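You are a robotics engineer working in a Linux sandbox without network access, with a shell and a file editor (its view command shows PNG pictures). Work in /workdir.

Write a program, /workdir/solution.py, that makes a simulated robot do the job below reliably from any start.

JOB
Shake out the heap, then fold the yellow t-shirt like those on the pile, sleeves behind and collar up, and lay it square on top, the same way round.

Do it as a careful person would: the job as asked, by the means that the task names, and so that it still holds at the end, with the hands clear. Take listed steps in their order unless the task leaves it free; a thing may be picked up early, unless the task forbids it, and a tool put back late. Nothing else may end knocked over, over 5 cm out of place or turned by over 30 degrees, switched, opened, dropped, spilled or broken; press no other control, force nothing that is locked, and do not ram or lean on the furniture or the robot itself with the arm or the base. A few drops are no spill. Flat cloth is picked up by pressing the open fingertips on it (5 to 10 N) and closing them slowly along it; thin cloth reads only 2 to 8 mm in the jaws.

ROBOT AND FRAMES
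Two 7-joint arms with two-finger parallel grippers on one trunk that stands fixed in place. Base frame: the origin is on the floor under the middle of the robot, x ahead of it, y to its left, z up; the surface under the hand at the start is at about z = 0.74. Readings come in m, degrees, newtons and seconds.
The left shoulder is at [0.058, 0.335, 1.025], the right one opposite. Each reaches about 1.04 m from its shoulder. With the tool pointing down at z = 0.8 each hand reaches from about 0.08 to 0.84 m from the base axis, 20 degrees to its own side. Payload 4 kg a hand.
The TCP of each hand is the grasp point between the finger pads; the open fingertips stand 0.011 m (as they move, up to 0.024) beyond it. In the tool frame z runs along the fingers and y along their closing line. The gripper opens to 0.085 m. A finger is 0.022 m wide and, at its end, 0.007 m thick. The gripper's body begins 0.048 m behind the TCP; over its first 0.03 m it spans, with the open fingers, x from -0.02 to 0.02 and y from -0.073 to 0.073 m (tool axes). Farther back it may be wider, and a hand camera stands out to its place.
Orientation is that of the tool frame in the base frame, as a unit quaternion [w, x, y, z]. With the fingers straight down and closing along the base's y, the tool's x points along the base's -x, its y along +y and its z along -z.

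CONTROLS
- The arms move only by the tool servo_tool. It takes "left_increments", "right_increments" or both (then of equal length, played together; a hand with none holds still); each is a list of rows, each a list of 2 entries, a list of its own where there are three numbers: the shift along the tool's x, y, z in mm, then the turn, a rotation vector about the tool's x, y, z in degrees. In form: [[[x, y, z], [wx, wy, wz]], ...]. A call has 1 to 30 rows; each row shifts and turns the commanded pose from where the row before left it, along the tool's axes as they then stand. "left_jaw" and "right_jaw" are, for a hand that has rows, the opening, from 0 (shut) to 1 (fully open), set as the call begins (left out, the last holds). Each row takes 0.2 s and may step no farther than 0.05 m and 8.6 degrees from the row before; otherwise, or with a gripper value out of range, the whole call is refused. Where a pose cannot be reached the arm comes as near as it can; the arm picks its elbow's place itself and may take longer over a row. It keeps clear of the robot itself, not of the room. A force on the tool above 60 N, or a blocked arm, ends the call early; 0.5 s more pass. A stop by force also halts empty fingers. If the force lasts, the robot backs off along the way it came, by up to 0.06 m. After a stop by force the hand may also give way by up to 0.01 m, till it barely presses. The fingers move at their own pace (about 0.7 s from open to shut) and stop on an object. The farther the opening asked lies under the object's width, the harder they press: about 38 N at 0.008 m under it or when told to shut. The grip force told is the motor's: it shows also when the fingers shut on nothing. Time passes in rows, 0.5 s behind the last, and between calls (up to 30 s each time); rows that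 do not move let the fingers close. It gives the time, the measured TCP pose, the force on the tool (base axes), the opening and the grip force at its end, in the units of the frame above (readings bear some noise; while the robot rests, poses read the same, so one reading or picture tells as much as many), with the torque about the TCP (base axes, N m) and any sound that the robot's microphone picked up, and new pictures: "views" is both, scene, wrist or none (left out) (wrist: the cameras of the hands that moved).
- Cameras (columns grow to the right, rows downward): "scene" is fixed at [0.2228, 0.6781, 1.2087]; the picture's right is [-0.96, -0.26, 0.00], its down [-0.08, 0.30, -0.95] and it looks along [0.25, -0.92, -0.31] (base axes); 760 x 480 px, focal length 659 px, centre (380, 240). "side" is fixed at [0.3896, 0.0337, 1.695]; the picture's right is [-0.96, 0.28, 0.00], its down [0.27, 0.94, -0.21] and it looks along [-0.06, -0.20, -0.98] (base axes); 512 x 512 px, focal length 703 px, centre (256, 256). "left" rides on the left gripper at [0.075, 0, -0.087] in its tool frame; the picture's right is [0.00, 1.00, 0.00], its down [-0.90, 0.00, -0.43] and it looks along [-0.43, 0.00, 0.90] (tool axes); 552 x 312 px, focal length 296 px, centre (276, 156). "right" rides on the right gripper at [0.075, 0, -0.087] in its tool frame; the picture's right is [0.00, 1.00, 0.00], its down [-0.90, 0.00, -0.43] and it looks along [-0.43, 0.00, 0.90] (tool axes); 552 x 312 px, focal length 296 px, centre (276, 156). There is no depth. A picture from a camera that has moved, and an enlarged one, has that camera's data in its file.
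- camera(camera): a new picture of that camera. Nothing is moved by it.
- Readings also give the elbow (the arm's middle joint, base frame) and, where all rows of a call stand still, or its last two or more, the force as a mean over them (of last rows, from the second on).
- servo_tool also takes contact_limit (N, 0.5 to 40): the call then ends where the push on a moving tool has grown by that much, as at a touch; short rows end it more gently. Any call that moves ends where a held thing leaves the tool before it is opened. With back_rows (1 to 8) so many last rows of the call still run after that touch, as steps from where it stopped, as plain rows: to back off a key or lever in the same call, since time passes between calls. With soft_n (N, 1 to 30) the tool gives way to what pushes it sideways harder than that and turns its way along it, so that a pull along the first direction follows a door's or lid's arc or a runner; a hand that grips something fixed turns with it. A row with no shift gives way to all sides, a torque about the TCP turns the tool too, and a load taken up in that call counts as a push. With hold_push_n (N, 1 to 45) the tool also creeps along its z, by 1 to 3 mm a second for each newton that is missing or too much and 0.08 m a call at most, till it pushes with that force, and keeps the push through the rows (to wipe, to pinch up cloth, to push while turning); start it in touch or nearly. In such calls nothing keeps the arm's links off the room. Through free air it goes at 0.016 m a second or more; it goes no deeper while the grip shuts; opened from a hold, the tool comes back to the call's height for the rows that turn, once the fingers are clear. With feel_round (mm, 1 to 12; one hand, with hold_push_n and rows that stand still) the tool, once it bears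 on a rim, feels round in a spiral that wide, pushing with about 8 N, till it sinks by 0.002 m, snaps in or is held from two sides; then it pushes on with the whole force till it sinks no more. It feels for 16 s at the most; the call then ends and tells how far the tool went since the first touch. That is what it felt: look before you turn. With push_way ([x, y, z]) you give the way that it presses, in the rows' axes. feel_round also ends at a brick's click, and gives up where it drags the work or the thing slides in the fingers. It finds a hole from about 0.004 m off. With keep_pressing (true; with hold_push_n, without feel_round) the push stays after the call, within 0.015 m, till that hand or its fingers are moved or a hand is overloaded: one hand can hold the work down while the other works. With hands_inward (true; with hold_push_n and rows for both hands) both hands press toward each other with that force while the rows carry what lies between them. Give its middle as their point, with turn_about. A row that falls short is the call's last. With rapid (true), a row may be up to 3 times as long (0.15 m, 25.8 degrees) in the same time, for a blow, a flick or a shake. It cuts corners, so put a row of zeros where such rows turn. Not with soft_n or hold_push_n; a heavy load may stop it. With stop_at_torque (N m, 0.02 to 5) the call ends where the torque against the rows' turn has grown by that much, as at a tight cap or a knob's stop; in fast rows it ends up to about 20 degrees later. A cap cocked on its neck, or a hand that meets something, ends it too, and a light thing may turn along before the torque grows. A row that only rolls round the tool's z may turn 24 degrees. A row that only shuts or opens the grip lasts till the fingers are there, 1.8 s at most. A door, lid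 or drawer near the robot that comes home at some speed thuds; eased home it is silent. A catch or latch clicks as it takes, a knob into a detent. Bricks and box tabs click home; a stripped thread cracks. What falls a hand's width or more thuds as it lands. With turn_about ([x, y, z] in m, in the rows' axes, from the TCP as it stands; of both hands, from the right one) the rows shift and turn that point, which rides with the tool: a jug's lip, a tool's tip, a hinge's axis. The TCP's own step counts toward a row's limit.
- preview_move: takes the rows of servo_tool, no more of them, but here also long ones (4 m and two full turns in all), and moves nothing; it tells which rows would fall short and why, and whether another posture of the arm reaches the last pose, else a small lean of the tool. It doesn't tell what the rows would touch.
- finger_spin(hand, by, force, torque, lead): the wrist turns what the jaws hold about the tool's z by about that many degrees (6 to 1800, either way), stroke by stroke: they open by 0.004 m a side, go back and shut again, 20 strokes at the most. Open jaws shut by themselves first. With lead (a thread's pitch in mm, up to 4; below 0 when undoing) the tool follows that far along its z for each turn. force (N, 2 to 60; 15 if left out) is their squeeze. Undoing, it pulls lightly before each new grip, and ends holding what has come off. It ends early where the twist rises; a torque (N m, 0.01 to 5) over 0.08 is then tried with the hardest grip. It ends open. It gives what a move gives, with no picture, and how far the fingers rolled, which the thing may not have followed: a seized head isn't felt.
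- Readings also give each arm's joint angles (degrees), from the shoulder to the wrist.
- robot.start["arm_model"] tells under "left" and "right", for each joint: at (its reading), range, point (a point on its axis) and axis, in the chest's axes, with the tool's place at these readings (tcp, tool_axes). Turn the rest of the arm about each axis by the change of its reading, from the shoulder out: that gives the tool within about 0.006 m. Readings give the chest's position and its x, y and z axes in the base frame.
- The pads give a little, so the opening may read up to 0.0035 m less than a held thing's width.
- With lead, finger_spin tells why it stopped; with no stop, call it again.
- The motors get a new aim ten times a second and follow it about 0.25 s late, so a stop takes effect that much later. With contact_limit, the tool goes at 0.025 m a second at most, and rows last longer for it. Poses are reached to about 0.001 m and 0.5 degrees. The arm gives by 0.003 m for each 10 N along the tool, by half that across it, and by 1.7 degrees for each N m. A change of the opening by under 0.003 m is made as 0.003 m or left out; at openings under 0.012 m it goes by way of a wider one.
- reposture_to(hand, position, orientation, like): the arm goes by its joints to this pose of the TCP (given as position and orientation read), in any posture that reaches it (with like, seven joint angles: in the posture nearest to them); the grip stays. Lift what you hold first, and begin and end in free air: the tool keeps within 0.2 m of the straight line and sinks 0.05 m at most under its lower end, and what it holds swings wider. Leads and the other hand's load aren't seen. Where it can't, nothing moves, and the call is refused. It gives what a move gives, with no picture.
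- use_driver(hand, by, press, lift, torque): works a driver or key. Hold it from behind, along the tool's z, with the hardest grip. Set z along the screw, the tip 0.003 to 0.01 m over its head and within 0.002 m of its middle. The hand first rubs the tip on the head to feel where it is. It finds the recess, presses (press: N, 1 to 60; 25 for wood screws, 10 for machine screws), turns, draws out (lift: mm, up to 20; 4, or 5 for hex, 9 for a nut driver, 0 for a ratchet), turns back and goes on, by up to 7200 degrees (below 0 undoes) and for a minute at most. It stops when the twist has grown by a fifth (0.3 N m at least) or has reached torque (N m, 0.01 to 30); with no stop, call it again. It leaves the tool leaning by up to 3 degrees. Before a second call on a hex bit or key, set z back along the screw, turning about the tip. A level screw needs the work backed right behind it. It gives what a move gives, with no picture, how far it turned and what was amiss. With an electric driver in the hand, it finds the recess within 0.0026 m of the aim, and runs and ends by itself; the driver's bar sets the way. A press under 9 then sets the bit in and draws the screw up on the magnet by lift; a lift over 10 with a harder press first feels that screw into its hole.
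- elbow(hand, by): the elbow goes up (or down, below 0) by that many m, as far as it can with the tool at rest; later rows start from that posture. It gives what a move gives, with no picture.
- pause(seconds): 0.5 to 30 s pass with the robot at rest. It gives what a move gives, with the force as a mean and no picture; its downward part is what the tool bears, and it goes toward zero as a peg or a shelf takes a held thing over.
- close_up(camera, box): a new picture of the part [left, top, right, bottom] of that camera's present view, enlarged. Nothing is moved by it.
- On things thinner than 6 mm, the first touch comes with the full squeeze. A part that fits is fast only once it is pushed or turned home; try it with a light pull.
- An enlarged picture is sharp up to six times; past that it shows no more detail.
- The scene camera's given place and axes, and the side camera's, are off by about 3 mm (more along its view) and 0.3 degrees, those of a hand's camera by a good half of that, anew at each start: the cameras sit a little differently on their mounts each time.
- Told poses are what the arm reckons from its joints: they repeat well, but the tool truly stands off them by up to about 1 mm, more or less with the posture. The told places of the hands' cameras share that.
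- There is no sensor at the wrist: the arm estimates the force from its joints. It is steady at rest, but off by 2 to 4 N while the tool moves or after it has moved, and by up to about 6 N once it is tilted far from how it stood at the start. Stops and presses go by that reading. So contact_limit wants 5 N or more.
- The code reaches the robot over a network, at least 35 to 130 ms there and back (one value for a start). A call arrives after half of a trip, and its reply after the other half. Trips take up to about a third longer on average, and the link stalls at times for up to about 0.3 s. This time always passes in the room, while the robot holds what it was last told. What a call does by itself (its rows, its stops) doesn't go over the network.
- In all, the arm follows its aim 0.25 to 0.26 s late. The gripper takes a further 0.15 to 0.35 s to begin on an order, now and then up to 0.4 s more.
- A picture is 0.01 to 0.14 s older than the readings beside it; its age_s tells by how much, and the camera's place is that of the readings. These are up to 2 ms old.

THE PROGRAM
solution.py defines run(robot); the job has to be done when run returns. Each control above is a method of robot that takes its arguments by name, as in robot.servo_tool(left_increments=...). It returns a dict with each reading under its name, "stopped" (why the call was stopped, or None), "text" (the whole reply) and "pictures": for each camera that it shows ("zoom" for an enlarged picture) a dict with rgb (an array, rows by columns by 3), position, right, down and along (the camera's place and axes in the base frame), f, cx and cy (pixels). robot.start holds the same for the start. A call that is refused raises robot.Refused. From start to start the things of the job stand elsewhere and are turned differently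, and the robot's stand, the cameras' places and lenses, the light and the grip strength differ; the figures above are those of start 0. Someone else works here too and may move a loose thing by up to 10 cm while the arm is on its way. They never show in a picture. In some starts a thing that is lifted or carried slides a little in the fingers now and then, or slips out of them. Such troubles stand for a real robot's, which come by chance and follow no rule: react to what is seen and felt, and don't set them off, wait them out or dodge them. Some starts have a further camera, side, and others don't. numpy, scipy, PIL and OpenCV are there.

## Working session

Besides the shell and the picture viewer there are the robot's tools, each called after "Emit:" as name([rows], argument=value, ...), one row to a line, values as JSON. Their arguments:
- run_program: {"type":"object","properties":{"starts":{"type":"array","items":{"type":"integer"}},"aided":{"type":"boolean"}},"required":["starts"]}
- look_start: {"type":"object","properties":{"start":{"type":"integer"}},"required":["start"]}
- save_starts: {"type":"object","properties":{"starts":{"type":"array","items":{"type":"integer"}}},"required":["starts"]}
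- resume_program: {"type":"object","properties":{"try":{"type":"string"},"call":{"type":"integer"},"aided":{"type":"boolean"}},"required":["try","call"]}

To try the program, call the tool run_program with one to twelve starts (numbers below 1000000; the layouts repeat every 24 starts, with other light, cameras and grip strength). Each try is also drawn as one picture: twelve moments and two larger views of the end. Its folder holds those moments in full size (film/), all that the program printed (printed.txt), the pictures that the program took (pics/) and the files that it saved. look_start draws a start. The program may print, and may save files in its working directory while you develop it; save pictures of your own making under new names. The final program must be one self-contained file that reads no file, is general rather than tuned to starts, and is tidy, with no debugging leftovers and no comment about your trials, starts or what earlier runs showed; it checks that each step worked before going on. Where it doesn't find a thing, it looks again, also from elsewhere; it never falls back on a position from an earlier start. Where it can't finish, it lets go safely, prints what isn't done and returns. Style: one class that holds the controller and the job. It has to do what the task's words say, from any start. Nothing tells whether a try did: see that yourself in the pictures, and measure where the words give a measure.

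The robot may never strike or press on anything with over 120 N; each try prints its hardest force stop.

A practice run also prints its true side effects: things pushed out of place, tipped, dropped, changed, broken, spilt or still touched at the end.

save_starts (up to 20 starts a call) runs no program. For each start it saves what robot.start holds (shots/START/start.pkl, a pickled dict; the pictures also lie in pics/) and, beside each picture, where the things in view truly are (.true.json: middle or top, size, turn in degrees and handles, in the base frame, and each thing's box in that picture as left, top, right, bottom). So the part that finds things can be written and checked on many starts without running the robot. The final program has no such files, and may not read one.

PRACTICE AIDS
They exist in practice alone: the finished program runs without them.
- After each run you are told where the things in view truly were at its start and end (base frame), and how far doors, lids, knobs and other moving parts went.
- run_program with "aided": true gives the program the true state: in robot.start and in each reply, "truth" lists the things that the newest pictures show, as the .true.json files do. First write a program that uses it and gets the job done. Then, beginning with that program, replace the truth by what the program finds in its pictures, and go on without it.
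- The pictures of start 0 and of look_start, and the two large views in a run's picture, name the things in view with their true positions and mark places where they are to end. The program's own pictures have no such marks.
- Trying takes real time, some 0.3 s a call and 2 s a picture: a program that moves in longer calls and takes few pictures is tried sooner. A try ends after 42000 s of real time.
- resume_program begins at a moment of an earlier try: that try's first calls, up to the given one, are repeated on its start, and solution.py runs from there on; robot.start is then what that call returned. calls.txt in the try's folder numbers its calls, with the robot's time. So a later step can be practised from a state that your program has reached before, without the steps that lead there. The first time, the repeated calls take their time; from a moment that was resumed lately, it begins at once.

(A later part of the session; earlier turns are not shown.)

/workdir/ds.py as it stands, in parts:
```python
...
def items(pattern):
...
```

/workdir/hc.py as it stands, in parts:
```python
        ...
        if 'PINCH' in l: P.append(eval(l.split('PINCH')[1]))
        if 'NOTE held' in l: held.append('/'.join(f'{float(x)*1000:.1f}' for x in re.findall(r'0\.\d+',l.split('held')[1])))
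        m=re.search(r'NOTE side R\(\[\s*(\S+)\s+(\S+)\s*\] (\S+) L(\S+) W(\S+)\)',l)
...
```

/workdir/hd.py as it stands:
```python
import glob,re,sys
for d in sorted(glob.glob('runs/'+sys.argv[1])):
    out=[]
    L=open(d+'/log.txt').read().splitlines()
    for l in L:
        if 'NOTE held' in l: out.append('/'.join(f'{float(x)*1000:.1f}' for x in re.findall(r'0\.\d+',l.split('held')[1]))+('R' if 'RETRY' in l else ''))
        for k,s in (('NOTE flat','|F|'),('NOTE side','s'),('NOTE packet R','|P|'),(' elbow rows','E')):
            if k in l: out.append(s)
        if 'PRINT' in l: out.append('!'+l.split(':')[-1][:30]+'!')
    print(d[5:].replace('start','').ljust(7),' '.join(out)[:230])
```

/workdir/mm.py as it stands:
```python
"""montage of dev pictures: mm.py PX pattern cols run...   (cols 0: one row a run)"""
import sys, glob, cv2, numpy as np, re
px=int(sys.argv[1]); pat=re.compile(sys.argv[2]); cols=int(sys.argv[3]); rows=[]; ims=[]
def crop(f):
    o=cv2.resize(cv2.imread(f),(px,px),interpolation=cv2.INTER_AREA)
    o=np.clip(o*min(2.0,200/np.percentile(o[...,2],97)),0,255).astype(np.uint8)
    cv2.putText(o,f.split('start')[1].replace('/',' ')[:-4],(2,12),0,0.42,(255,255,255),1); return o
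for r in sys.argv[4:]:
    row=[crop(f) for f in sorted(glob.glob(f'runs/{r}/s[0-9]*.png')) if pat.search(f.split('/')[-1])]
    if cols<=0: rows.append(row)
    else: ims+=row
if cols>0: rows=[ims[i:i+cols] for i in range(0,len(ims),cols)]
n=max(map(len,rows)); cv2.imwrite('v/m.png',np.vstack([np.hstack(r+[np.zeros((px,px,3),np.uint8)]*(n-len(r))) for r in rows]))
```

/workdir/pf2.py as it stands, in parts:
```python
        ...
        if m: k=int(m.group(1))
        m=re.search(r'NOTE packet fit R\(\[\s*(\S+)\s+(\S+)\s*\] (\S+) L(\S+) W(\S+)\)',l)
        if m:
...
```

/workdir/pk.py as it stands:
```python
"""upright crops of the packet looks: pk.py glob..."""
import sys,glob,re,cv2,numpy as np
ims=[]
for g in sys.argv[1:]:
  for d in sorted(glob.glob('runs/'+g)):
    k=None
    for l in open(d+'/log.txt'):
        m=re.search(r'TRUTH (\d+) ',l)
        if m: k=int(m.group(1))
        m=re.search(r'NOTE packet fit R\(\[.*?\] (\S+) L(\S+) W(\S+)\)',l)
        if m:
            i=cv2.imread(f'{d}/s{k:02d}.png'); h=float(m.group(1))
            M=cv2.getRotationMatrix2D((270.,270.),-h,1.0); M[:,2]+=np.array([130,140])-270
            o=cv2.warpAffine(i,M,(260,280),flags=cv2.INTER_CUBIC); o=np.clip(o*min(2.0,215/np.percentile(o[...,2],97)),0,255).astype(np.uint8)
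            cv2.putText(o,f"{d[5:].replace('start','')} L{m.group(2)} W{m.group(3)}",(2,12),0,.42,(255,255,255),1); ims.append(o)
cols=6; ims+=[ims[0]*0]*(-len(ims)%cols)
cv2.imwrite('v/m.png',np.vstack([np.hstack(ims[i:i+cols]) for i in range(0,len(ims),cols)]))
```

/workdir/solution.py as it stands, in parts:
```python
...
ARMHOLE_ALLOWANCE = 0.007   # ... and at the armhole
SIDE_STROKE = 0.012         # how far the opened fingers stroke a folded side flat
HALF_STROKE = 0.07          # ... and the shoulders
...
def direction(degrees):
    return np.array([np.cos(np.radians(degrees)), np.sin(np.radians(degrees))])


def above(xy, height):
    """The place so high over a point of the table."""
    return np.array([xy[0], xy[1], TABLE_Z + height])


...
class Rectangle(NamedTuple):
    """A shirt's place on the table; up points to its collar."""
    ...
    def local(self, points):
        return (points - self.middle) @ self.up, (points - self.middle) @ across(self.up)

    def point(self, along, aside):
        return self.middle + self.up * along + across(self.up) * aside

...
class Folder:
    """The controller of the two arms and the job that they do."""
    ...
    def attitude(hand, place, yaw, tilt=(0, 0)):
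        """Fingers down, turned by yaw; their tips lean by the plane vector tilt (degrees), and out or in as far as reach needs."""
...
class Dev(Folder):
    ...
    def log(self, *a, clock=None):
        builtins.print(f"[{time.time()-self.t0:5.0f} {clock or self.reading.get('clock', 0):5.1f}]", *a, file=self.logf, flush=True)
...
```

Emit:
run_program(starts=[0,12,5,14,19,7,4,22,10,15,9,3], aided=true)

```text
start 0: the program ran to its end; ended at 270 s after 109 calls; force stops 0; side effects: none; picture: runs/016_start0/film.png
truly, at the start (base frame, m): yellow t-shirt middle [0.451, -0.044, 0.774], its own corners (two of the hem, then the upper outer ends) [[0.349, -0.066, 0.742], [0.444, -0.076, 0.741], [0.528, -0.104, 0.743], [0.415, 0.053, 0.741]], the middle of its top edge [0.549, -0.001, 0.751], 23% lying open; folded yellow t-shirt middle [0.44, -0.271, 0.778], turned -115.0 degrees; folded yellow t-shirt middle [0.439, -0.27, 0.758], turned -116.0 degrees; pile board middle [0.444, -0.271, 0.744], turned -116.0 degrees
truly, at the end (base frame, m): yellow t-shirt middle [0.42, 0.245, 0.757], its own corners (two of the hem, then the upper outer ends) [[0.441, 0.138, 0.742], [0.363, 0.086, 0.745], [0.396, 0.178, 0.785], [0.463, 0.319, 0.746]], the middle of its top edge [0.44, 0.308, 0.762], 26% lying open; folded yellow t-shirt middle [0.439, -0.271, 0.778], turned -114.0 degrees; folded yellow t-shirt middle [0.439, -0.27, 0.758], turned -116.0 degrees; pile board middle [0.444, -0.271, 0.744], turned -116.0 degrees
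 but not neatly")
<run_path>.GiveUp: the shirt lies on the pile, but not neatly

start 12: the program ran to its end; ended at 212 s after 86 calls; force stops 0; side effects: none; picture: runs/016_start12/film.png
truly, at the start (base frame, m): yellow t-shirt middle [0.544, 0.018, 0.774], its own corners (two of the hem, then the upper outer ends) [[0.441, 0.001, 0.742], [0.535, -0.014, 0.741], [0.617, -0.046, 0.743], [0.512, 0.116, 0.741]], the middle of its top edge [0.643, 0.056, 0.751], 23% lying open; folded yellow t-shirt middle [0.538, -0.252, 0.778], turned -91.0 degrees; folded yellow t-shirt middle [0.542, -0.25, 0.758], turned -93.0 degrees; pile board middle [0.542, -0.251, 0.744], turned -92.0 degrees
truly, at the end (base frame, m): yellow t-shirt middle [0.76, 0.362, 0.755], its own corners (two of the hem, then the upper outer ends) [[0.792, 0.447, 0.753], [0.841, 0.369, 0.761], [0.81, 0.373, 0.751], [0.754, 0.414, 0.749]], the middle of its top edge [0.777, 0.365, 0.775], 25% lying open
ot on the pile")
<run_path>.GiveUp: the shirt is not folded and not on the pile

start 5: the program ran to its end; ended at 197 s after 81 calls; force stops 0; side effects: none; picture: runs/016_start5/film.png
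truly, at the start (base frame, m): yellow t-shirt middle [0.652, -0.287, 0.774], its own corners (two of the hem, then the upper outer ends) [[0.552, -0.317, 0.742], [0.647, -0.319, 0.741], [0.733, -0.34, 0.743], [0.607, -0.194, 0.741]], the middle of its top edge [0.745, -0.235, 0.751], 22% lying open; folded yellow t-shirt middle [0.624, -0.517, 0.778], turned -77.0 degrees; folded yellow t-shirt middle [0.626, -0.51, 0.758], turned -79.0 degrees; pile board middle [0.627, -0.515, 0.744], turned -78.0 degrees
truly, at the end (base frame, m): yellow t-shirt middle [0.848, 0.182, 0.753], its own corners (two of the hem, then the upper outer ends) [[0.885, 0.247, 0.753], [0.932, 0.174, 0.748], [0.904, 0.172, 0.753], [0.845, 0.234, 0.757]], the middle of its top edge [0.922, 0.235, 0.742], 28% lying open
ot on the pile")
<run_path>.GiveUp: the shirt is not folded and not on the pile

start 14: the program ran to its end; ended at 249 s after 124 calls; force stops 0; side effects: none; picture: runs/016_start14/film.png
truly, at the start (base frame, m): yellow t-shirt middle [0.655, 0.341, 0.774], its own corners (two of the hem, then the upper outer ends) [[0.554, 0.315, 0.742], [0.648, 0.309, 0.741], [0.733, 0.284, 0.743], [0.614, 0.436, 0.741]], the middle of its top edge [0.751, 0.388, 0.751], 23% lying open; folded yellow t-shirt middle [0.659, 0.026, 0.778], turned -114.0 degrees; folded yellow t-shirt middle [0.659, 0.027, 0.758], turned -116.0 degrees
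truly, at the end (base frame, m): yellow t-shirt middle [0.617, 0.076, 0.791], its own corners (two of the hem, then the upper outer ends) [[0.596, 0.199, 0.752], [0.637, 0.165, 0.764], [0.571, -0.016, 0.795], [0.628, 0.056, 0.79]], the middle of its top edge [0.72, 0.018, 0.79], 34% lying open; folded yellow t-shirt middle [0.659, 0.027, 0.778], turned -114.0 degrees; folded yellow t-shirt middle [0.659, 0.027, 0.758], turned -116.0 degrees; pile board middle [0.663, 0.027, 0.744], turned -115.0 degrees
 but not neatly")
<run_path>.GiveUp: the shirt lies on the pile, but not neatly

start 19: the program ran to its end; ended at 223 s after 87 calls; force stops 0; side effects: none; picture: runs/016_start19/film.png
truly, at the start (base frame, m): yellow t-shirt middle [0.64, 0.095, 0.774], its own corners (two of the hem, then the upper outer ends) [[0.537, 0.106, 0.742], [0.623, 0.067, 0.741], [0.694, 0.014, 0.743], [0.636, 0.199, 0.741]], the middle of its top edge [0.747, 0.106, 0.751], 22% lying open; folded yellow t-shirt middle [0.636, -0.222, 0.778], turned -103.0 degrees; folded yellow t-shirt middle [0.638, -0.22, 0.758], turned -105.0 degrees; pile board middle [0.64, -0.221, 0.744], turned -104.0 degrees
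truly, at the end (base frame, m): yellow t-shirt middle [0.846, 0.355, 0.754], its own corners (two of the hem, then the upper outer ends) [[0.892, 0.427, 0.756], [0.918, 0.373, 0.75], [0.919, 0.331, 0.751], [0.818, 0.399, 0.75]], the middle of its top edge [0.859, 0.368, 0.77], 24% lying open
ot on the pile")
<run_path>.GiveUp: the shirt is not folded and not on the pile

start 7: the program ran to its end; ended at 223 s after 92 calls; force stops 0; side effects: none; picture: runs/016_start7/film.png
truly, at the start (base frame, m): yellow t-shirt middle [0.578, 0.077, 0.774], its own corners (two of the hem, then the upper outer ends) [[0.476, 0.099, 0.742], [0.558, 0.051, 0.741], [0.623, -0.009, 0.743], [0.585, 0.181, 0.741]], the middle of its top edge [0.685, 0.077, 0.751], 23% lying open; folded yellow t-shirt middle [0.592, -0.201, 0.778], turned -105.0 degrees; folded yellow t-shirt middle [0.594, -0.2, 0.758], turned -106.0 degrees; pile board middle [0.596, -0.2, 0.744], turned -105.0 degrees
truly, at the end (base frame, m): yellow t-shirt middle [0.584, -0.193, 0.805], its own corners (two of the hem, then the upper outer ends) [[0.676, -0.143, 0.79], [0.642, -0.237, 0.801], [0.615, -0.228, 0.796], [0.605, -0.133, 0.797]], the middle of its top edge [0.67, -0.21, 0.79], 27% lying open; folded yellow t-shirt middle [0.592, -0.201, 0.778], turned -105.0 degrees; folded yellow t-shirt middle [0.594, -0.2, 0.758], turned -106.0 degrees; pile board middle [0.596, -0.2, 0.744], turned -105.0 degrees

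start 4: the program ran to its end; ended at 236 s after 88 calls; force stops 0; side effects: none; picture: runs/016_start4/film.png
truly, at the start (base frame, m): yellow t-shirt middle [0.555, 0.062, 0.774], its own corners (two of the hem, then the upper outer ends) [[0.453, 0.084, 0.742], [0.535, 0.036, 0.741], [0.601, -0.024, 0.743], [0.561, 0.166, 0.741]], the middle of its top edge [0.662, 0.062, 0.751], 23% lying open; folded yellow t-shirt middle [0.566, -0.266, 0.778], turned -95.0 degrees; folded yellow t-shirt middle [0.569, -0.263, 0.758], turned -96.0 degrees; pile board middle [0.57, -0.264, 0.744], turned -95.0 degrees
truly, at the end (base frame, m): yellow t-shirt middle [0.876, 0.286, 0.755], its own corners (two of the hem, then the upper outer ends) [[0.932, 0.347, 0.755], [0.948, 0.277, 0.746], [0.923, 0.289, 0.745], [0.886, 0.34, 0.749]], the middle of its top edge [0.891, 0.295, 0.775], 23% lying open
ot on the pile")
<run_path>.GiveUp: the shirt is not folded and not on the pile

start 22: the program ran to its end; ended at 264 s after 110 calls; force stops 0; side effects: none; picture: runs/016_start22/film.png
truly, at the start (base frame, m): yellow t-shirt middle [0.604, -0.056, 0.774], its own corners (two of the hem, then the upper outer ends) [[0.5, -0.064, 0.742], [0.592, -0.087, 0.741], [0.671, -0.126, 0.743], [0.581, 0.045, 0.741]], the middle of its top edge [0.706, -0.027, 0.751], 23% lying open; folded yellow t-shirt middle [0.661, -0.295, 0.778], turned -93.0 degrees; folded yellow t-shirt middle [0.664, -0.293, 0.758], turned -94.0 degrees; pile board middle [0.664, -0.294, 0.744], turned -93.0 degrees
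truly, at the end (base frame, m): yellow t-shirt middle [0.526, 0.203, 0.756], its own corners (two of the hem, then the upper outer ends) [[0.531, 0.088, 0.743], [0.522, 0.016, 0.745], [0.592, 0.108, 0.758], [0.509, 0.295, 0.745]], the middle of its top edge [0.555, 0.294, 0.742], 37% lying open; folded yellow t-shirt middle [0.661, -0.295, 0.778], turned -93.0 degrees
 but not neatly")
<run_path>.GiveUp: the shirt lies on the pile, but not neatly

start 10: the program ran to its end; ended at 203 s after 83 calls; force stops 0; side effects: none; picture: runs/016_start10/film.png
truly, at the start (base frame, m): yellow t-shirt middle [0.474, 0.029, 0.774], its own corners (two of the hem, then the upper outer ends) [[0.37, 0.036, 0.742], [0.458, 0.0, 0.741], [0.531, -0.05, 0.743], [0.465, 0.132, 0.741]], the middle of its top edge [0.58, 0.044, 0.751], 23% lying open; folded yellow t-shirt middle [0.629, -0.23, 0.778], turned -80.0 degrees; folded yellow t-shirt middle [0.632, -0.224, 0.758], turned -81.0 degrees; pile board middle [0.632, -0.228, 0.744], turned -80.0 degrees
truly, at the end (base frame, m): yellow t-shirt middle [0.749, 0.348, 0.754], its own corners (two of the hem, then the upper outer ends) [[0.784, 0.428, 0.757], [0.828, 0.369, 0.749], [0.831, 0.335, 0.754], [0.73, 0.396, 0.751]], the middle of its top edge [0.769, 0.367, 0.769], 26% lying open
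ot on the pile")
<run_path>.GiveUp: the shirt is not folded and not on the pile

start 15: the program ran to its end; ended at 208 s after 82 calls; force stops 0; side effects: none; picture: runs/016_start15/film.png
truly, at the start (base frame, m): yellow t-shirt middle [0.471, 0.064, 0.774], its own corners (two of the hem, then the upper outer ends) [[0.367, 0.06, 0.742], [0.458, 0.034, 0.741], [0.536, -0.009, 0.743], [0.452, 0.165, 0.741]], the middle of its top edge [0.575, 0.089, 0.751], 23% lying open; folded yellow t-shirt middle [0.585, -0.197, 0.778], turned -75.0 degrees; folded yellow t-shirt middle [0.587, -0.19, 0.758], turned -77.0 degrees; pile board middle [0.588, -0.195, 0.744], turned -76.0 degrees
truly, at the end (base frame, m): yellow t-shirt middle [0.758, 0.371, 0.755], its own corners (two of the hem, then the upper outer ends) [[0.812, 0.442, 0.755], [0.841, 0.387, 0.755], [0.804, 0.336, 0.752], [0.734, 0.438, 0.753]], the middle of its top edge [0.785, 0.388, 0.777], 25% lying open
ot on the pile")
<run_path>.GiveUp: the shirt is not folded and not on the pile

start 9: the program ran to its end; ended at 197 s after 83 calls; force stops 0; side effects: none; picture: runs/016_start9/film.png
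truly, at the start (base frame, m): yellow t-shirt middle [0.501, -0.099, 0.774], its own corners (two of the hem, then the upper outer ends) [[0.398, -0.115, 0.742], [0.491, -0.131, 0.741], [0.573, -0.164, 0.743], [0.47, 0.0, 0.741]], the middle of its top edge [0.601, -0.062, 0.751], 23% lying open; folded yellow t-shirt middle [0.648, -0.341, 0.778], turned -70.0 degrees; folded yellow t-shirt middle [0.649, -0.334, 0.758], turned -71.0 degrees; pile board middle [0.651, -0.338, 0.744], turned -71.0 degrees
truly, at the end (base frame, m): yellow t-shirt middle [0.746, 0.236, 0.754], its own corners (two of the hem, then the upper outer ends) [[0.778, 0.316, 0.753], [0.822, 0.246, 0.756], [0.803, 0.261, 0.745], [0.694, 0.316, 0.746]], the middle of its top edge [0.766, 0.257, 0.777], 25% lying open
ot on the pile")
<run_path>.GiveUp: the shirt is not folded and not on the pile

start 3: the program ran to its end; ended at 229 s after 101 calls; force stops 0; side effects: none; picture: runs/016_start3/film.png
truly, at the start (base frame, m): yellow t-shirt middle [0.531, 0.027, 0.774], its own corners (two of the hem, then the upper outer ends) [[0.428, 0.01, 0.742], [0.522, -0.005, 0.741], [0.604, -0.037, 0.743], [0.499, 0.125, 0.741]], the middle of its top edge [0.63, 0.065, 0.751], 23% lying open; folded yellow t-shirt middle [0.631, -0.268, 0.778], turned -111.0 degrees; folded yellow t-shirt middle [0.631, -0.268, 0.758], turned -113.0 degrees; pile board middle [0.635, -0.268, 0.744], turned -112.0 degrees
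truly, at the end (base frame, m): yellow t-shirt middle [0.6, -0.249, 0.798], its own corners (two of the hem, then the upper outer ends) [[0.655, -0.177, 0.758], [0.655, -0.343, 0.792], [0.623, -0.369, 0.784], [0.616, -0.116, 0.741]], the middle of its top edge [0.694, -0.293, 0.79], 33% lying open; folded yellow t-shirt middle [0.631, -0.268, 0.778], turned -111.0 degrees; folded yellow t-shirt middle [0.631, -0.268, 0.758], turned -113.0 degrees; pile board middle [0.635, -0.268, 0.744], turned -112.0 degrees
 but not neatly")
<run_path>.GiveUp: the shirt lies on the pile, but not neatly
```

```bash
cd /workdir; python3 hd.py '016_*'; python3 pk.py '016_*'; for d in runs/016_*; do echo "== $d $(grep -o 'variant.*' $d/log.txt | sed "s/'//g")"; grep -E "NOTE (flat|packet|smooth|comb|square)|PRINT|NOPLAN" $d/log.txt | awk '/NOTE flat/{f=1} f' | cut -c14-150 | uniq | head -20; done
```

```text
016_0   3.6/3.2 E E 2.0/4.0 |F| 3.6/4.0 s E 3.2/4.3 s 2.9/2.3 |P| E 7.2/2.9 4.0
016_10  4.1/4.1 E E 3.5/3.2 |F| 3.2/3.5 s 4.1/3.2 s 3.5/4.1 |P| ! the shirt is not folded like !
016_12  2.9/3.2 E 4.4/2.9 |F| 2.9/4.0 s 2.3/4.4 s E 4.4/4.0R |P| ! the shirt is not folded like !
016_14  E 4.1/1.9 2.9/3.6 |F| 4.3 3.6 3.6 s 3.6 2.9 s 4.1/2.9 |P| |P| |P| 5.5/1.7
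016_15  3.2/4.0 3.6/4.4 |F| 3.2/3.6 s 4.0/7.6 s E 4.4/3.2 |P| ! the shirt is not folded like !
016_19  3.2/4.5 E 2.9/3.2 |F| 3.5/2.9 s 4.5/4.0 s 4.0/4.8 |P| ! the shirt is not folded like !
016_22  3.2/4.0 E 3.6/3.6 |F| E 3.6/4.0 s E 3.6/4.9 s E 4.0/3.6 |P| E 5.2/8.5 4.0
016_3   4.5/4.5 E 3.8/3.5 |F| E 4.5/3.5 6.7 s E 3.2/3.2 s E 4.5/2.9 |P| 3.5/8.3
016_4   E 3.5/3.2 E 3.2/3.5 |F| 3.5/5.3 s 3.5/3.5 s 4.0/4.5 |P| ! the shirt is not folded like !
016_5   3.6/2.7 3.2/3.6 |F| 2.1/4.8 s 3.2/4.8 s 4.0/2.3 |P| ! the shirt is not folded like !
016_7   3.6/4.4 E 4.0/4.0 |F| E 3.6/6.8 s E 3.2/3.6 s E 4.0/3.6 |P| E 8.1/7.2
016_9   4.4/3.6 E 3.9/3.1 |F| 5.2/3.6 s 3.1/4.4 s E 3.6/3.1 |P| ! the shirt is not folded like !
== runs/016_start0 variant {attempts: 1, toss_end: 1}
 NOTE flat R([0.46  0.128] -144.0 L0.387 W0.283) call 42
 NOTE packet fit R([0.593 0.212] 38.2 L0.194 W0.170) 0.005
 NOTE packet R([0.595 0.213] 40.7 L0.194 W0.169)
 NOTE smooth 0.033
 NOTE square False sun [0.012 0.01 ] turn -2.464 waves 1.037 over 0.041
 NOTE smooth 0.013
== runs/016_start10 variant {attempts: 1, HALF_OPENING: 0.03}
 NOTE flat R([0.52  0.153] -144.1 L0.387 W0.284) call 42
 NOTE packet fit R([0.664 0.245] 46.9 L0.191 W0.172) 0.004
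 NOTE packet R([0.665 0.246] 49.9 L0.191 W0.172)
 NOTE smooth 0.212
 NOTE comb
 NOTE packet fit R([0.734 0.368] 63.0 L0.195 W0.134) 0.004
 PRINT Beginning anew: the shirt is not folded like those on the pile
== runs/016_start12 variant {attempts: 1, HALF_STROKE: 0.085}
 NOTE flat R([0.522 0.152] -144.1 L0.386 W0.287) call 41
 NOTE packet fit R([0.667 0.261] 44.6 L0.186 W0.178) 0.004
 NOTE packet R([0.67  0.264] 46.1 L0.186 W0.178)
 NOTE smooth 0.174
 NOTE comb
 NOTE packet fit R([0.74  0.379] 62.8 L0.204 W0.123) 0.004
 PRINT Beginning anew: the shirt is not folded like those on the pile
== runs/016_start14 variant {attempts: 1}
 NOTE flat R([0.659 0.344] 162.4 L0.387 W0.287) call 41
 NOPLAN the arms have no room {'r': ([0.79, 0.18], [0.81, 0.24]), 'l': ([0.52, 0.23], [0.55, 0.34])}
 NOPLAN the arms have no room {'r': ([0.79, 0.18], [0.81, 0.23]), 'l': ([0.52, 0.23], [0.55, 0.34])}
 NOPLAN the arms have no room {'r': ([0.79, 0.18], [0.81, 0.23]), 'l': ([0.52, 0.23], [0.54, 0.33])}
 NOPLAN the cloth is out of reach {'r': ([0.87, 0.4], [0.84, 0.33]), 'l': ([0.61, 0.52], [0.57, 0.4])}
 NOTE packet fit R([0.829 0.288] -14.0 L0.207 W0.177) 0.004
 NOTE packet R([0.834 0.287] -10.1 L0.207 W0.177)
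 NOTE smooth 0.082
 NOTE comb
 NOPLAN the arms have no room {'l': ([0.79, 0.29], [0.96, 0.27])}
 NOPLAN a hand cannot get from the cloth to its goal {'r': ([0.79, 0.29], [0.96, 0.27])}
 NOTE packet fit R([0.829 0.288] -14.1 L0.207 W0.178) 0.004
 NOTE packet R([0.834 0.287] -10.3 L0.207 W0.177)
 NOTE smooth 0.07
 NOTE comb
 NOPLAN the arms have no room {'l': ([0.79, 0.29], [0.96, 0.26])}
 NOPLAN a hand cannot get from the cloth to its goal {'r': ([0.79, 0.29], [0.96, 0.26])}
 NOTE packet fit R([0.829 0.288] -14.1 L0.207 W0.177) 0.004
 NOTE packet R([0.834 0.287] -10.1 L0.207 W0.176)
 NOTE square False sun [0.013 0.01 ] turn -6.774 waves 0.885 over 0.083
== runs/016_start15 variant {attempts: 1, HALF_INSET: 0.013}
 NOTE flat R([0.509 0.2  ] -150.1 L0.385 W0.287) call 40
 NOTE packet fit R([0.646 0.282] 36.8 L0.185 W0.168) 0.005
 NOTE packet R([0.648 0.284] 38.3 L0.185 W0.168)
 NOTE smooth 0.257
 NOTE comb
 NOTE packet fit R([0.736 0.39 ] 56.6 L0.207 W0.118) 0.004
 PRINT Beginning anew: the shirt is not folded like those on the pile
== runs/016_start19 variant {attempts: 1, HALF_STROKE: 0.085, HALF_OPENING: 0.03}
 NOTE flat R([0.608 0.19 ] -144.9 L0.390 W0.287) call 41
 NOPLAN a hand cannot get from the cloth to its goal {'r': ([0.52, 0.05], [0.84, 0.28]), 'l': ([0.45, 0.16], [0.77, 0.38])}
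 NOPLAN a hand cannot get from the cloth to its goal {'r': ([0.52, 0.05], [0.83, 0.27]), 'l': ([0.45, 0.16], [0.76, 0.37])}
 NOTE packet fit R([0.729 0.273] 38.9 L0.180 W0.161) 0.004
 NOTE packet R([0.731 0.276] 36.9 L0.180 W0.158)
 NOTE smooth 0.15
 NOTE comb
 NOTE packet fit R([0.83 0.37] 58.9 L0.196 W0.129) 0.004
 PRINT Beginning anew: the shirt is not folded like those on the pile
== runs/016_start22 variant {attempts: 1, prefer: 1, HALF_OPENING: 0.03, toss_end: 1}
 NOTE flat R([0.559 0.1  ] 148.2 L0.389 W0.283) call 41
 NOTE packet fit R([0.688 0.017] -34.7 L0.204 W0.171) 0.005
 NOTE packet R([0.689 0.017] -35.5 L0.204 W0.171)
 NOTE smooth 0.003
 NOTE square False sun [ 0.025 -0.004] turn 1.636 waves 1.052 over 0.012
 NOTE smooth 0.014
== runs/016_start3 variant {attempts: 1, prefer: 1, HALF_STROKE: 0.085}
 NOTE flat R([0.568 0.086] 163.7 L0.384 W0.280) call 41
 NOTE packet fit R([0.734 0.032] -12.1 L0.195 W0.177) 0.005
 NOTE packet R([0.738 0.031] -16.4 L0.195 W0.180)
 NOTE smooth 0.013
 NOTE square False sun [0.014 0.01 ] turn 11.325 waves 1.012 over 0.039
 NOTE smooth 0.031
== runs/016_start4 variant {attempts: 1, HALF_INSET: 0.013, HALF_STROKE: 0.085}
 NOTE flat R([0.607 0.123] -149.7 L0.389 W0.277) call 42
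 NOTE packet fit R([0.771 0.215] 36.1 L0.174 W0.169) 0.005
 NOTE packet R([0.773 0.214] 36.1 L0.174 W0.170)
 NOTE smooth 0.153
 NOTE comb
 NOTE packet fit R([0.839 0.298] 65.2 L0.195 W0.079) 0.004
 PRINT Beginning anew: the shirt is not folded like those on the pile
== runs/016_start5 variant {attempts: 1, HALF_OPENING: 0.03}
 NOTE flat R([0.614 0.005] -145.5 L0.386 W0.282) call 40
 NOTE packet fit R([0.748 0.092] 41.4 L0.180 W0.184) 0.005
 NOTE packet R([0.749 0.092] 42.2 L0.180 W0.184)
 NOTE smooth 0.092
 NOTE comb
 NOTE packet fit R([0.835 0.207] 58.7 L0.219 W0.128) 0.004
 PRINT Beginning anew: the shirt is not folded like those on the pile
== runs/016_start7 variant {attempts: 1, prefer: 1}
 NOTE flat R([0.609 0.153] 146.5 L0.389 W0.286) call 41
 NOTE packet fit R([0.746 0.054] -36.3 L0.199 W0.171) 0.005
 NOTE packet R([0.748 0.052] -36.3 L0.199 W0.171)
 NOTE smooth 0.002
 NOTE smooth 0.015
 NOTE square True sun [0.014 0.015] turn 0.24 waves 1.029 over 0.012
 NOTE smooth 0.015
== runs/016_start9 variant {attempts: 1, HALF_STROKE: 0.085, HALF_OPENING: 0.03}
 NOTE flat R([0.53  0.032] -141.7 L0.384 W0.285) call 41
 NOPLAN the arms have no room {'r': ([0.46, -0.12], [0.76, 0.14]), 'l': ([0.38, -0.01], [0.66, 0.23])}
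 NOTE packet fit R([0.657 0.131] 49.0 L0.179 W0.172) 0.005
 NOTE packet R([0.659 0.132] 49.3 L0.179 W0.173)
 NOTE smooth 0.138
 NOTE comb
 NOTE packet fit R([0.73  0.253] 65.0 L0.196 W0.131) 0.004
 PRINT Beginning anew: the shirt is not folded like those on the pile
```

View /workdir/v/m.png

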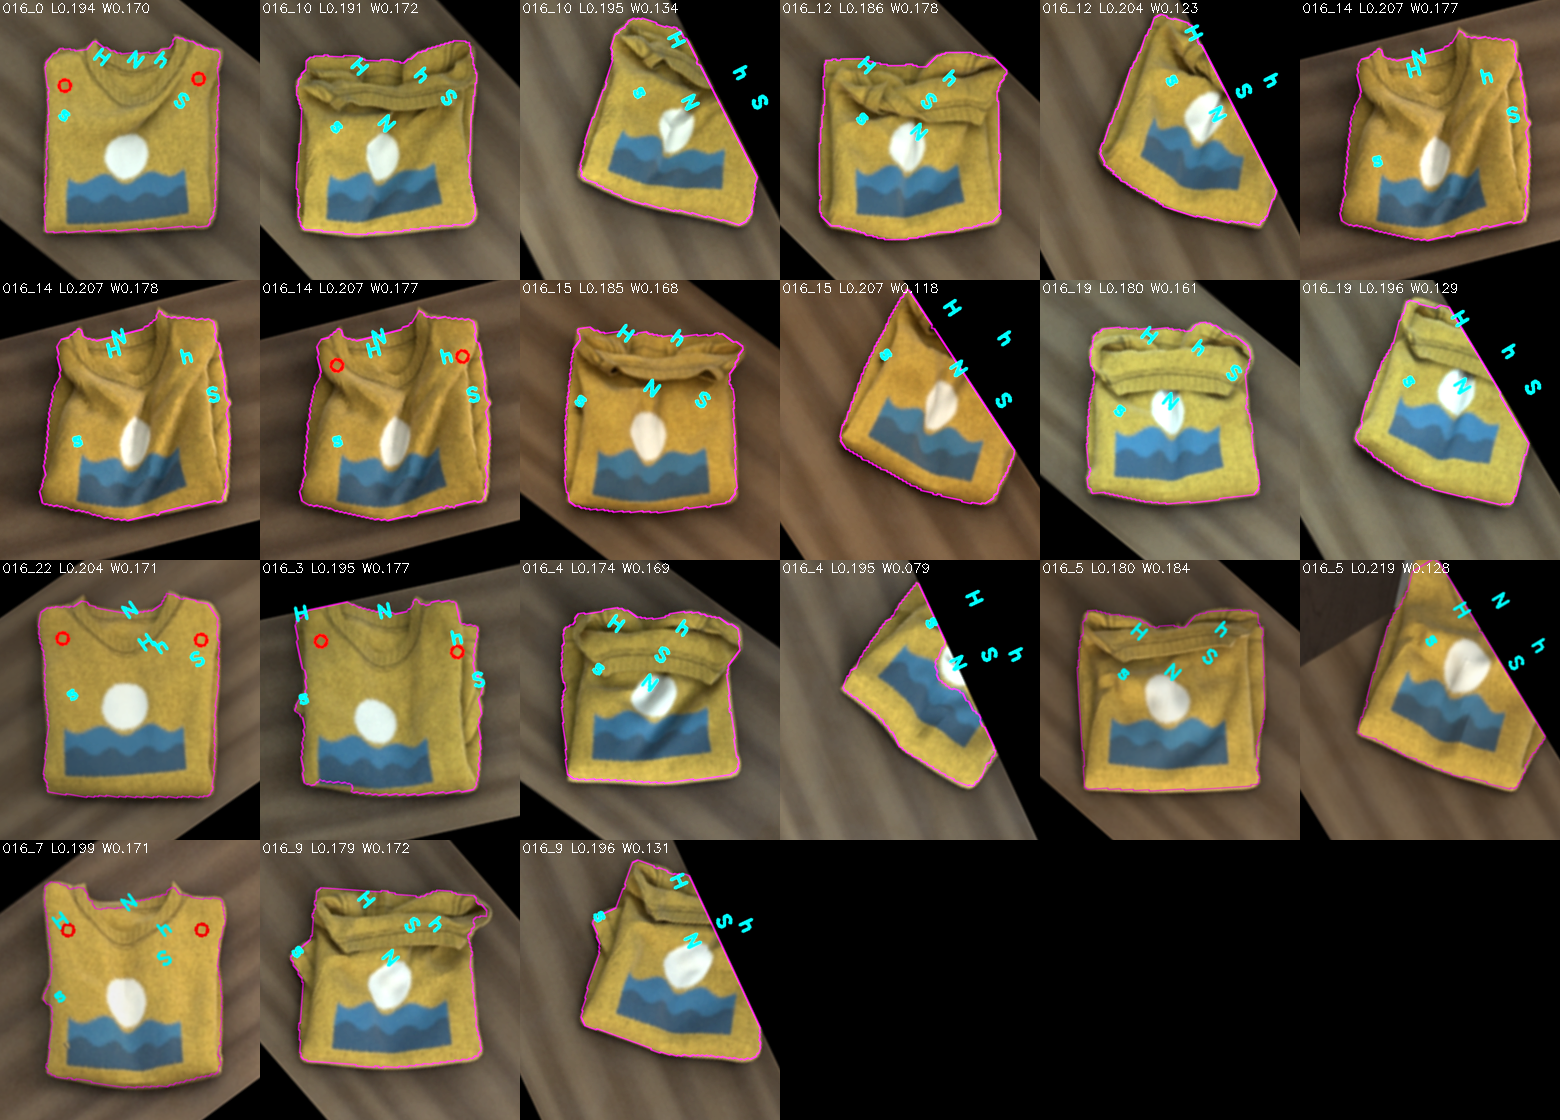

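```bash
cd /workdir; cat > hf.py <<'E'
"""half fold conditions: hf.py glob"""
import sys,glob,re,numpy as np,json
import solution as S
for g in sys.argv[1:]:
  for d in sorted(glob.glob('runs/'+g)):
    L=open(d+'/log.txt').read().splitlines(); var=re.search(r'variant (.*)',L[0]); var=eval(var.group(1)) if var else {}
    idx=[i for i,l in enumerate(L) if 'NOTE packet fit' in l]
    if not idx: continue
    e=idx[0]; s=[i for i in range(e) if 'strip R' in L[i]]
    if not s: continue
    s=s[-1]; m=re.search(r'strip R\(\[\s*(\S+)\s+(\S+)\s*\] (\S+) L(\S+) W(\S+)\)',L[s]); x,y,h,l,w=map(float,m.groups()); R=S.Rectangle(np.array([x,y]),S.direction(h),l,w)
    P=[eval(l.split('PINCH')[1]) for l in L[s:e] if 'PINCH' in l][0]
    held=[l for l in L[s:e] if 'NOTE held' in l][0]; held='/'.join(f'{float(x)*1000:.1f}' for x in re.findall(r'0\.\d+',held.split('held')[1]))
    T=[eval(re.search(r'TRUTH \d+ (.*)',l).group(1)) for l in L[s:e+1] if re.search(r'TRUTH \d+ ',l)]
    m=re.search(r'fit R\(\[\s*(\S+)\s+(\S+)\s*\] (\S+) L(\S+) W(\S+)\)',L[e]); x,y,h2,l2,w2=map(float,m.groups()); Q=S.Rectangle(np.array([x,y]),S.direction(h2),l2,w2)
    neck=Q.local(np.array(T[-1]['neck'][:2]))[0]+l2/2 if T else 0; nz=T[-1]['neck'][2]-.74 if T else 0
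    o=[]
    for k,(p,ch,ln) in sorted(P.items()):
        a,b=R.local(np.array(p)); hand='left' if k=='l' else 'right'; goal=R.point(-a,b)
        rot=S.Folder.attitude(hand,S.above(goal,.014),0); f=rot.apply([0,0,1]); lean=np.degrees(np.arcsin(-f[:2]@R.up))
        o.append(f'{k} d{(R.length/2-a)*1e3:3.0f} a{b*1e3:4.0f} lean{lean:4.0f}')
    drag=-R.local(Q.point(-l2/2,0))[0]
    print(d[5:].replace('start','').ljust(7),'FLIP' if nz>.012 else '    ',f'nz{nz*1e3:3.0f} neck{neck*1e3:4.0f} h{h:5.0f} W{w*1e3:3.0f}',' '.join(o),held,f'drag{drag*1e3:4.0f}',' '.join(f'{k[5:8]}{v}' for k,v in var.items() if k.startswith('HALF') or k=='SIDE_STROKE'))
E
python3 hf.py '011_*' '012_*' '013_*' '014_*' '015_*' '016_*'; for r in 013_start7 014_start0; do grep -n -A32 "def turn_over" runs/$r/solution.py | grep -E "def turn_over|return point|let_go|landing"; grep -A14 "def fold_in_half" runs/$r/solution.py | tail -9; grep -A9 "def let_go" runs/$r/solution.py; done
```

```text
013_0   FLIP nz 25 neck 145 h -132 W179 l d 32 a -68 lean   0 r d 27 a  67 lean  14 4.0/1.6 drag   6 
013_1        nz 10 neck 158 h -134 W178 l d 36 a -67 lean   0 r d 35 a  67 lean  10 2.5/2.9 drag   9 
013_10  FLIP nz 30 neck 120 h -142 W176 l d 32 a -66 lean   0 r d 17 a  67 lean  23 4.9/4.3 drag  28 
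013_11  FLIP nz 38 neck 128 h -135 W174 l d 34 a -65 lean   0 r d 26 a  65 lean   9 3.6/1.7 drag   8 
013_14       nz  8 neck 182 h  168 W174 l d 33 a -65 lean   9 r d 23 a  65 lean  27 2.4/1.7 drag   6 
013_15  FLIP nz 32 neck 126 h -146 W185 l d 36 a -71 lean   0 r d 19 a  70 lean  22 4.8/4.0 drag   4 
013_17  FLIP nz 16 neck 183 h -136 W172 l d 35 a -64 lean   0 r d 22 a  64 lean  25 2.0/2.8 drag  20 
013_19       nz  2 neck 186 h -140 W169 l d 28 a -63 lean   0 r d 23 a  63 lean  40 1.9/4.5 drag  10 
013_22       nz 10 neck 182 h -142 W179 l d 33 a -67 lean   0 r d 24 a  68 lean  23 4.3/2.0 drag  10 
013_5   FLIP nz 24 neck 149 h  142 W166 l d 26 a -61 lean  23 r d 19 a  61 lean   0 1.7/2.3 drag  20 
013_7        nz  2 neck 190 h -143 W165 l d 27 a -61 lean   0 r d 27 a  61 lean  39 3.6/2.3 drag  27 
014_0        nz  2 neck 201 h -132 W149 l d 21 a -52 lean   0 r d 16 a  52 lean  18 3.6/4.0 drag  10 
014_1   FLIP nz 31 neck 174 h -130 W146 l d 24 a -51 lean   0 r d 22 a  50 lean  17 1.1/3.6 drag  12 
014_10  FLIP nz 40 neck 136 h -147 W151 l d 25 a -53 lean   0 r d 17 a  54 lean  23 1.6/3.5 drag  15 
014_14  FLIP nz 35 neck 166 h  161 W161 l d 29 a -58 lean  12 r d 17 a  59 lean  23 1.9/2.9 drag  18 
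014_15  FLIP nz 42 neck 128 h -141 W149 l d 24 a -53 lean   0 r d 18 a  52 lean  28 3.6/2.4 drag  20 
014_17       nz  2 neck 130 h -133 W150 l d 23 a -53 lean   0 r d 19 a  53 lean  27 2.8/0.8 drag -54 
014_22       nz  3 neck 175 h -139 W143 l d 23 a -49 lean   0 r d 20 a  50 lean  26 1.6/4.0 drag  12 
014_5   FLIP nz 37 neck 116 h  144 W163 l d 33 a -59 lean  21 r d 17 a  59 lean   0 3.6/3.6 drag   9 
014_9   FLIP nz 38 neck 157 h -134 W144 l d 24 a -51 lean   0 r d 17 a  50 lean  15 0.8/2.9 drag   5 
015_10       nz  8 neck 189 h -142 W179 l d 44 a -70 lean   0 r d 39 a  70 lean  20 3.5/1.9 drag  70 STR0.065
015_11  FLIP nz 14 neck 171 h -148 W168 l d 46 a -64 lean   0 r d 40 a  63 lean   5 2.8/3.1 drag  43 
015_15  FLIP nz 32 neck  96 h -136 W180 l d 63 a -70 lean   0 r d 43 a  70 lean  24 6.0/3.2 drag  46 STR0.04 LAN0.011
015_17  FLIP nz 26 neck  62 h -133 W158 l d 94 a -59 lean   0 r d 45 a  59 lean  22 3.9/4.5 drag  53 STR0.035
015_19       nz  5 neck 190 h  139 W174 l d 39 a -67 lean   6 r d 41 a  67 lean   0 4.0/3.2 drag  63 STR0.065
015_2   FLIP nz 51 neck 112 h  141 W146 l d 44 a -53 lean   3 r d 39 a  53 lean   0 3.5/3.2 drag  41 STR0.035
015_22  FLIP nz 50 neck  99 h -145 W153 l d 44 a -56 lean   0 r d 43 a  57 lean  20 3.6/3.2 drag  52 STR0.035
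015_3   FLIP nz 13 neck 143 h  148 W170 l d 54 a -65 lean   0 r d 49 a  65 lean   0 4.5/2.6 drag  46 
015_5   FLIP nz 32 neck 126 h  144 W149 l d 49 a -54 lean  15 r d 44 a  55 lean   0 3.2/3.2 drag  51 STR0.035
015_9   FLIP nz 42 neck  69 h -137 W161 l d 50 a -61 lean   0 r d 64 a  61 lean   6 2.1/2.9 drag  52 STR0.035 LAN0.011
016_0        nz  9 neck 173 h -144 W169 l d 48 a -66 lean   0 r d 42 a  67 lean   7 2.9/2.3 drag  58 
016_10  FLIP nz 32 neck 110 h -145 W178 l d 51 a -73 lean   0 r d 41 a  71 lean  19 3.5/4.1 drag  73 OPE0.03
016_12  FLIP nz 33 neck 106 h -142 W171 l d 41 a -57 lean   0 r d 40 a  64 lean  20 4.4/4.0 drag  86 STR0.085
016_14       nz 11 neck 181 h  162 W185 l d 42 a -62 lean  10 r d 42 a  68 lean  20 4.1/2.9 drag  68 
016_15  FLIP nz 37 neck 124 h -149 W171 l d 46 a -64 lean   0 r d 45 a  66 lean  20 4.4/3.2 drag  65 INS0.013
016_19  FLIP nz 31 neck 103 h -145 W167 l d 44 a -64 lean   0 r d 41 a  59 lean  36 4.0/4.8 drag  54 STR0.085 OPE0.03
016_22       nz  2 neck 188 h  145 W158 l d 45 a -63 lean   1 r d 41 a  63 lean   0 4.0/3.6 drag  48 OPE0.03
016_3        nz 10 neck 184 h  160 W169 l d 41 a -64 lean   1 r d 43 a  60 lean   0 4.5/2.9 drag  77 STR0.085
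016_4   FLIP nz 30 neck  99 h -150 W168 l d 48 a -67 lean   0 r d 46 a  62 lean  27 4.0/4.5 drag  95 INS0.013 STR0.085
016_5   FLIP nz 36 neck 119 h -145 W173 l d 41 a -66 lean   0 r d 42 a  69 lean  17 4.0/2.3 drag  68 OPE0.03
016_7        nz  2 neck 184 h  143 W163 l d 42 a -66 lean   6 r d 41 a  65 lean   0 4.0/3.6 drag  66 
016_9   FLIP nz 36 neck 109 h -139 W174 l d 53 a -68 lean   0 r d 41 a  65 lean   9 3.6/3.1 drag  69 STR0.085 OPE0.03
907:    def turn_over(self, choices, crease, way, bite, height=0.004, landing=0.012):
914-            return point + way * max(2 * beyond - bite / 2, beyond + bite / 2)
924-                    {hand: height + (landing - height) * angle / np.pi + 0.95 * radius[hand] * np.sin(angle) for hand in starts})
926-        self.let_go(0.012 * way)
        out = strip.width / 2 - 0.022
        left, middle, right = (strip.point(along[abs(aside - at) < 0.008].max() - HALF_BITE / 2 - 0.002, at) for at in (out, 0, -out))
        self.turn_over([[left, right], [middle]], strip.point(strip.length * (0.5 - UPPER_SHARE), 0), -strip.up, HALF_BITE, 0.008, 0.02)
        return -strip.up

    # ------------------------------------------------------------------ stacking

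    def find_packet(self, up):
        """The folded shirt on the table, measured from its crease; up is roughly the way to its collar."""
    def let_go(self, stroke=(0, 0), opening=0.018):
        """Open the fingers, stroke the pinched bit flat along a plane vector and rise."""
        hands = sorted(self.holding)
        self.holding = set()
        if hands:
            self.stand(hands, 2, dict.fromkeys(hands, opening))
            shifts = [np.r_[stroke, 0] * share for share in (1 / 3, 2 / 3, 1) if np.any(stroke)]
            self.nudge(dict.fromkeys(hands, shifts + [np.r_[stroke, rise] for rise in (0.02, 0.055, 0.09)]))

    def put_down(self):
934:    def turn_over(self, choices, crease, way, bite, height=0.004, landing=0.012):
941-            return point + way * max(2 * beyond - bite / 2, beyond + bite / 2)
951-                    {hand: height + (landing - height) * angle / np.pi + 0.95 * radius[hand] * np.sin(angle) for hand in starts})
953-        self.let_go(STROKE * way)
        out = strip.width / 2 - 0.022
        left, middle, right = (strip.point(along[abs(aside - at) < 0.008].max() - HALF_BITE / 2 - 0.002, at) for at in (out, 0, -out))
        self.turn_over([[left, right], [middle]], strip.point(strip.length * (0.5 - UPPER_SHARE), 0), -strip.up, HALF_BITE, 0.008, 0.02)
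        return -strip.up

    # ------------------------------------------------------------------ stacking

    def find_packet(self, up):
        """The folded shirt on the table, measured from its crease; up is roughly the way to its collar."""
    def let_go(self, stroke=(0, 0), opening=0.018):
        """Open the fingers, stroke the pinched bit flat along a plane vector and rise."""
        hands = sorted(self.holding)
        self.holding = set()
        if hands:
            self.stand(hands, 2, dict.fromkeys(hands, opening))
            shifts = [np.r_[stroke, 0] * share for share in (1 / 3, 2 / 3, 1) if np.any(stroke)]
            self.nudge(dict.fromkeys(hands, shifts + [np.r_[stroke, rise] for rise in (0.02, 0.055, 0.09)]))

    def put_down(self):
```

```bash
cd /workdir; python3 mm.py 300 '_end' 5 016_start0 016_start14 016_start22 016_start3 016_start7; python3 - <<'E'
import cv2,glob,numpy as np
top=cv2.imread('v/m.png'); ims=[]
for r in (0,14,22,3,7):
    i=cv2.imread(sorted(glob.glob(f'runs/016_start{r}/c*_carry.jpg'))[1]); f=i.astype(float)
    y=(f[...,2]>1.6*f[...,0]+10)&(f[...,1]>1.4*f[...,0]+10)&(f[...,1]>.7*f[...,2]); n,l,st,c=cv2.connectedComponentsWithStats(y.astype(np.uint8)); k=1+np.argsort(-st[1:,4])[:2]; k=min(k,key=lambda j:c[j][1])
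    ims.append(cv2.resize(cv2.getRectSubPix(i,(240,240),tuple(c[k]-[0,10])),(300,300),interpolation=cv2.INTER_CUBIC))
cv2.imwrite('v/m.png',np.vstack([top,np.hstack(ims)]))
E
for r in 0 14 22 3 7; do echo == $r; awk '/NOTE packet R/{f=1} f' runs/016_start$r/log.txt | grep -E "PINCH|hold_push" | head -4 | cut -c14-230; done
```

```text
== 0
 PINCH {'l': ([0.591, 0.296], 0, 0), 'r': ([0.678, 0.194], -50, 27)}
 #79 servo_tool rows=3 {'hold_push_n': 7.0} | l 0.5853 0.3002 0.7720 E 0.38 0.12 1.20 F -1.3 0.9 6.9 w 40.0 | r 0.6756 0.1846 0.7726 E 0.40 -0.11 1.14 F -0.9 -0.3 7.2 w 40.3 
 #80 servo_tool rows=2 {'hold_push_n': 7.0} | l 0.5850 0.3015 0.7741 E 0.38 0.12 1.20 F -0.6 1.4 6.5 w 7.2 | r 0.6757 0.1874 0.7721 E 0.40 -0.11 1.14 F -4.0 0.6 8.4 w 2.9 
 PINCH {'l': ([0.461, -0.279], 0, 9)}
== 14
 PINCH {'l': ([0.891, 0.336], -50, 27), 'r': ([0.869, 0.211], -40, 57)}
 #112 servo_tool rows=3 {'hold_push_n': 7.0} | l 0.8826 0.3330 0.7696 E 0.47 0.30 1.13 F -2.8 0.5 6.1 w 40.8 | r 0.8540 0.1982 0.7684 E 0.43 -0.14 1.07 F -1.9 -0.1 8.6 w 40.8 
 #113 servo_tool rows=2 {'hold_push_n': 7.0} | l 0.8846 0.3349 0.7704 E 0.47 0.30 1.13 F -2.8 0.9 6.9 w 5.5 | r 0.8552 0.2006 0.7674 E 0.43 -0.14 1.07 F -4.0 1.3 9.3 w 1.7 
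== 22
 PINCH {'l': ([0.775, 0.041], -30, 18), 'r': ([0.695, -0.072], 0, 0)}
 #80 servo_tool rows=3 {'hold_push_n': 7.0} | l 0.7697 0.0437 0.7695 E 0.41 0.12 1.13 F -1.9 0.0 5.5 w 40.9 | r 0.6891 -0.0775 0.7702 E 0.38 -0.17 1.24 F -1.2 -0.1 7.1 w 40.9 
 #81 servo_tool rows=2 {'hold_push_n': 7.0} | l 0.7704 0.0425 0.7700 E 0.41 0.12 1.13 F -0.9 -0.8 6.6 w 5.2 | r 0.6899 -0.0776 0.7719 E 0.38 -0.17 1.24 F 0.8 1.1 6.9 w 8.5 
 PINCH {'r': ([0.684, -0.294], 0, 0)}
== 3
 PINCH {'l': ([0.803, 0.088], 40, 21), 'r': ([0.765, -0.043], 0, 18)}
 #89 servo_tool rows=3 {'hold_push_n': 7.0} | l 0.8003 0.0982 0.7723 E 0.45 0.20 1.12 F 0.0 0.8 7.0 w 40.0 | r 0.7609 -0.0493 0.7708 E 0.45 -0.25 1.15 F -1.6 -2.0 6.3 w 40.6 
 #90 servo_tool rows=2 {'hold_push_n': 7.0} | l 0.7998 0.0965 0.7716 E 0.45 0.20 1.12 F -0.8 0.1 7.8 w 3.5 | r 0.7620 -0.0478 0.7727 E 0.45 -0.25 1.15 F -1.7 0.8 7.6 w 8.3 
== 7
 PINCH {'l': ([0.832, 0.076], -30, 27), 'r': ([0.752, -0.033], 0, 12)}
 #80 servo_tool rows=3 {'hold_push_n': 7.0} | l 0.8229 0.0776 0.7708 E 0.41 0.12 1.13 F 0.8 1.2 7.4 w 40.4 | r 0.7471 -0.0384 0.7691 E 0.41 -0.16 1.18 F -3.4 -0.4 6.4 w 40.4 
 #81 servo_tool rows=2 {'hold_push_n': 7.0} | l 0.8232 0.0760 0.7714 E 0.41 0.13 1.12 F 0.2 0.1 8.0 w 8.1 | r 0.7486 -0.0365 0.7711 E 0.41 -0.16 1.18 F -2.4 2.2 6.7 w 7.2 
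```

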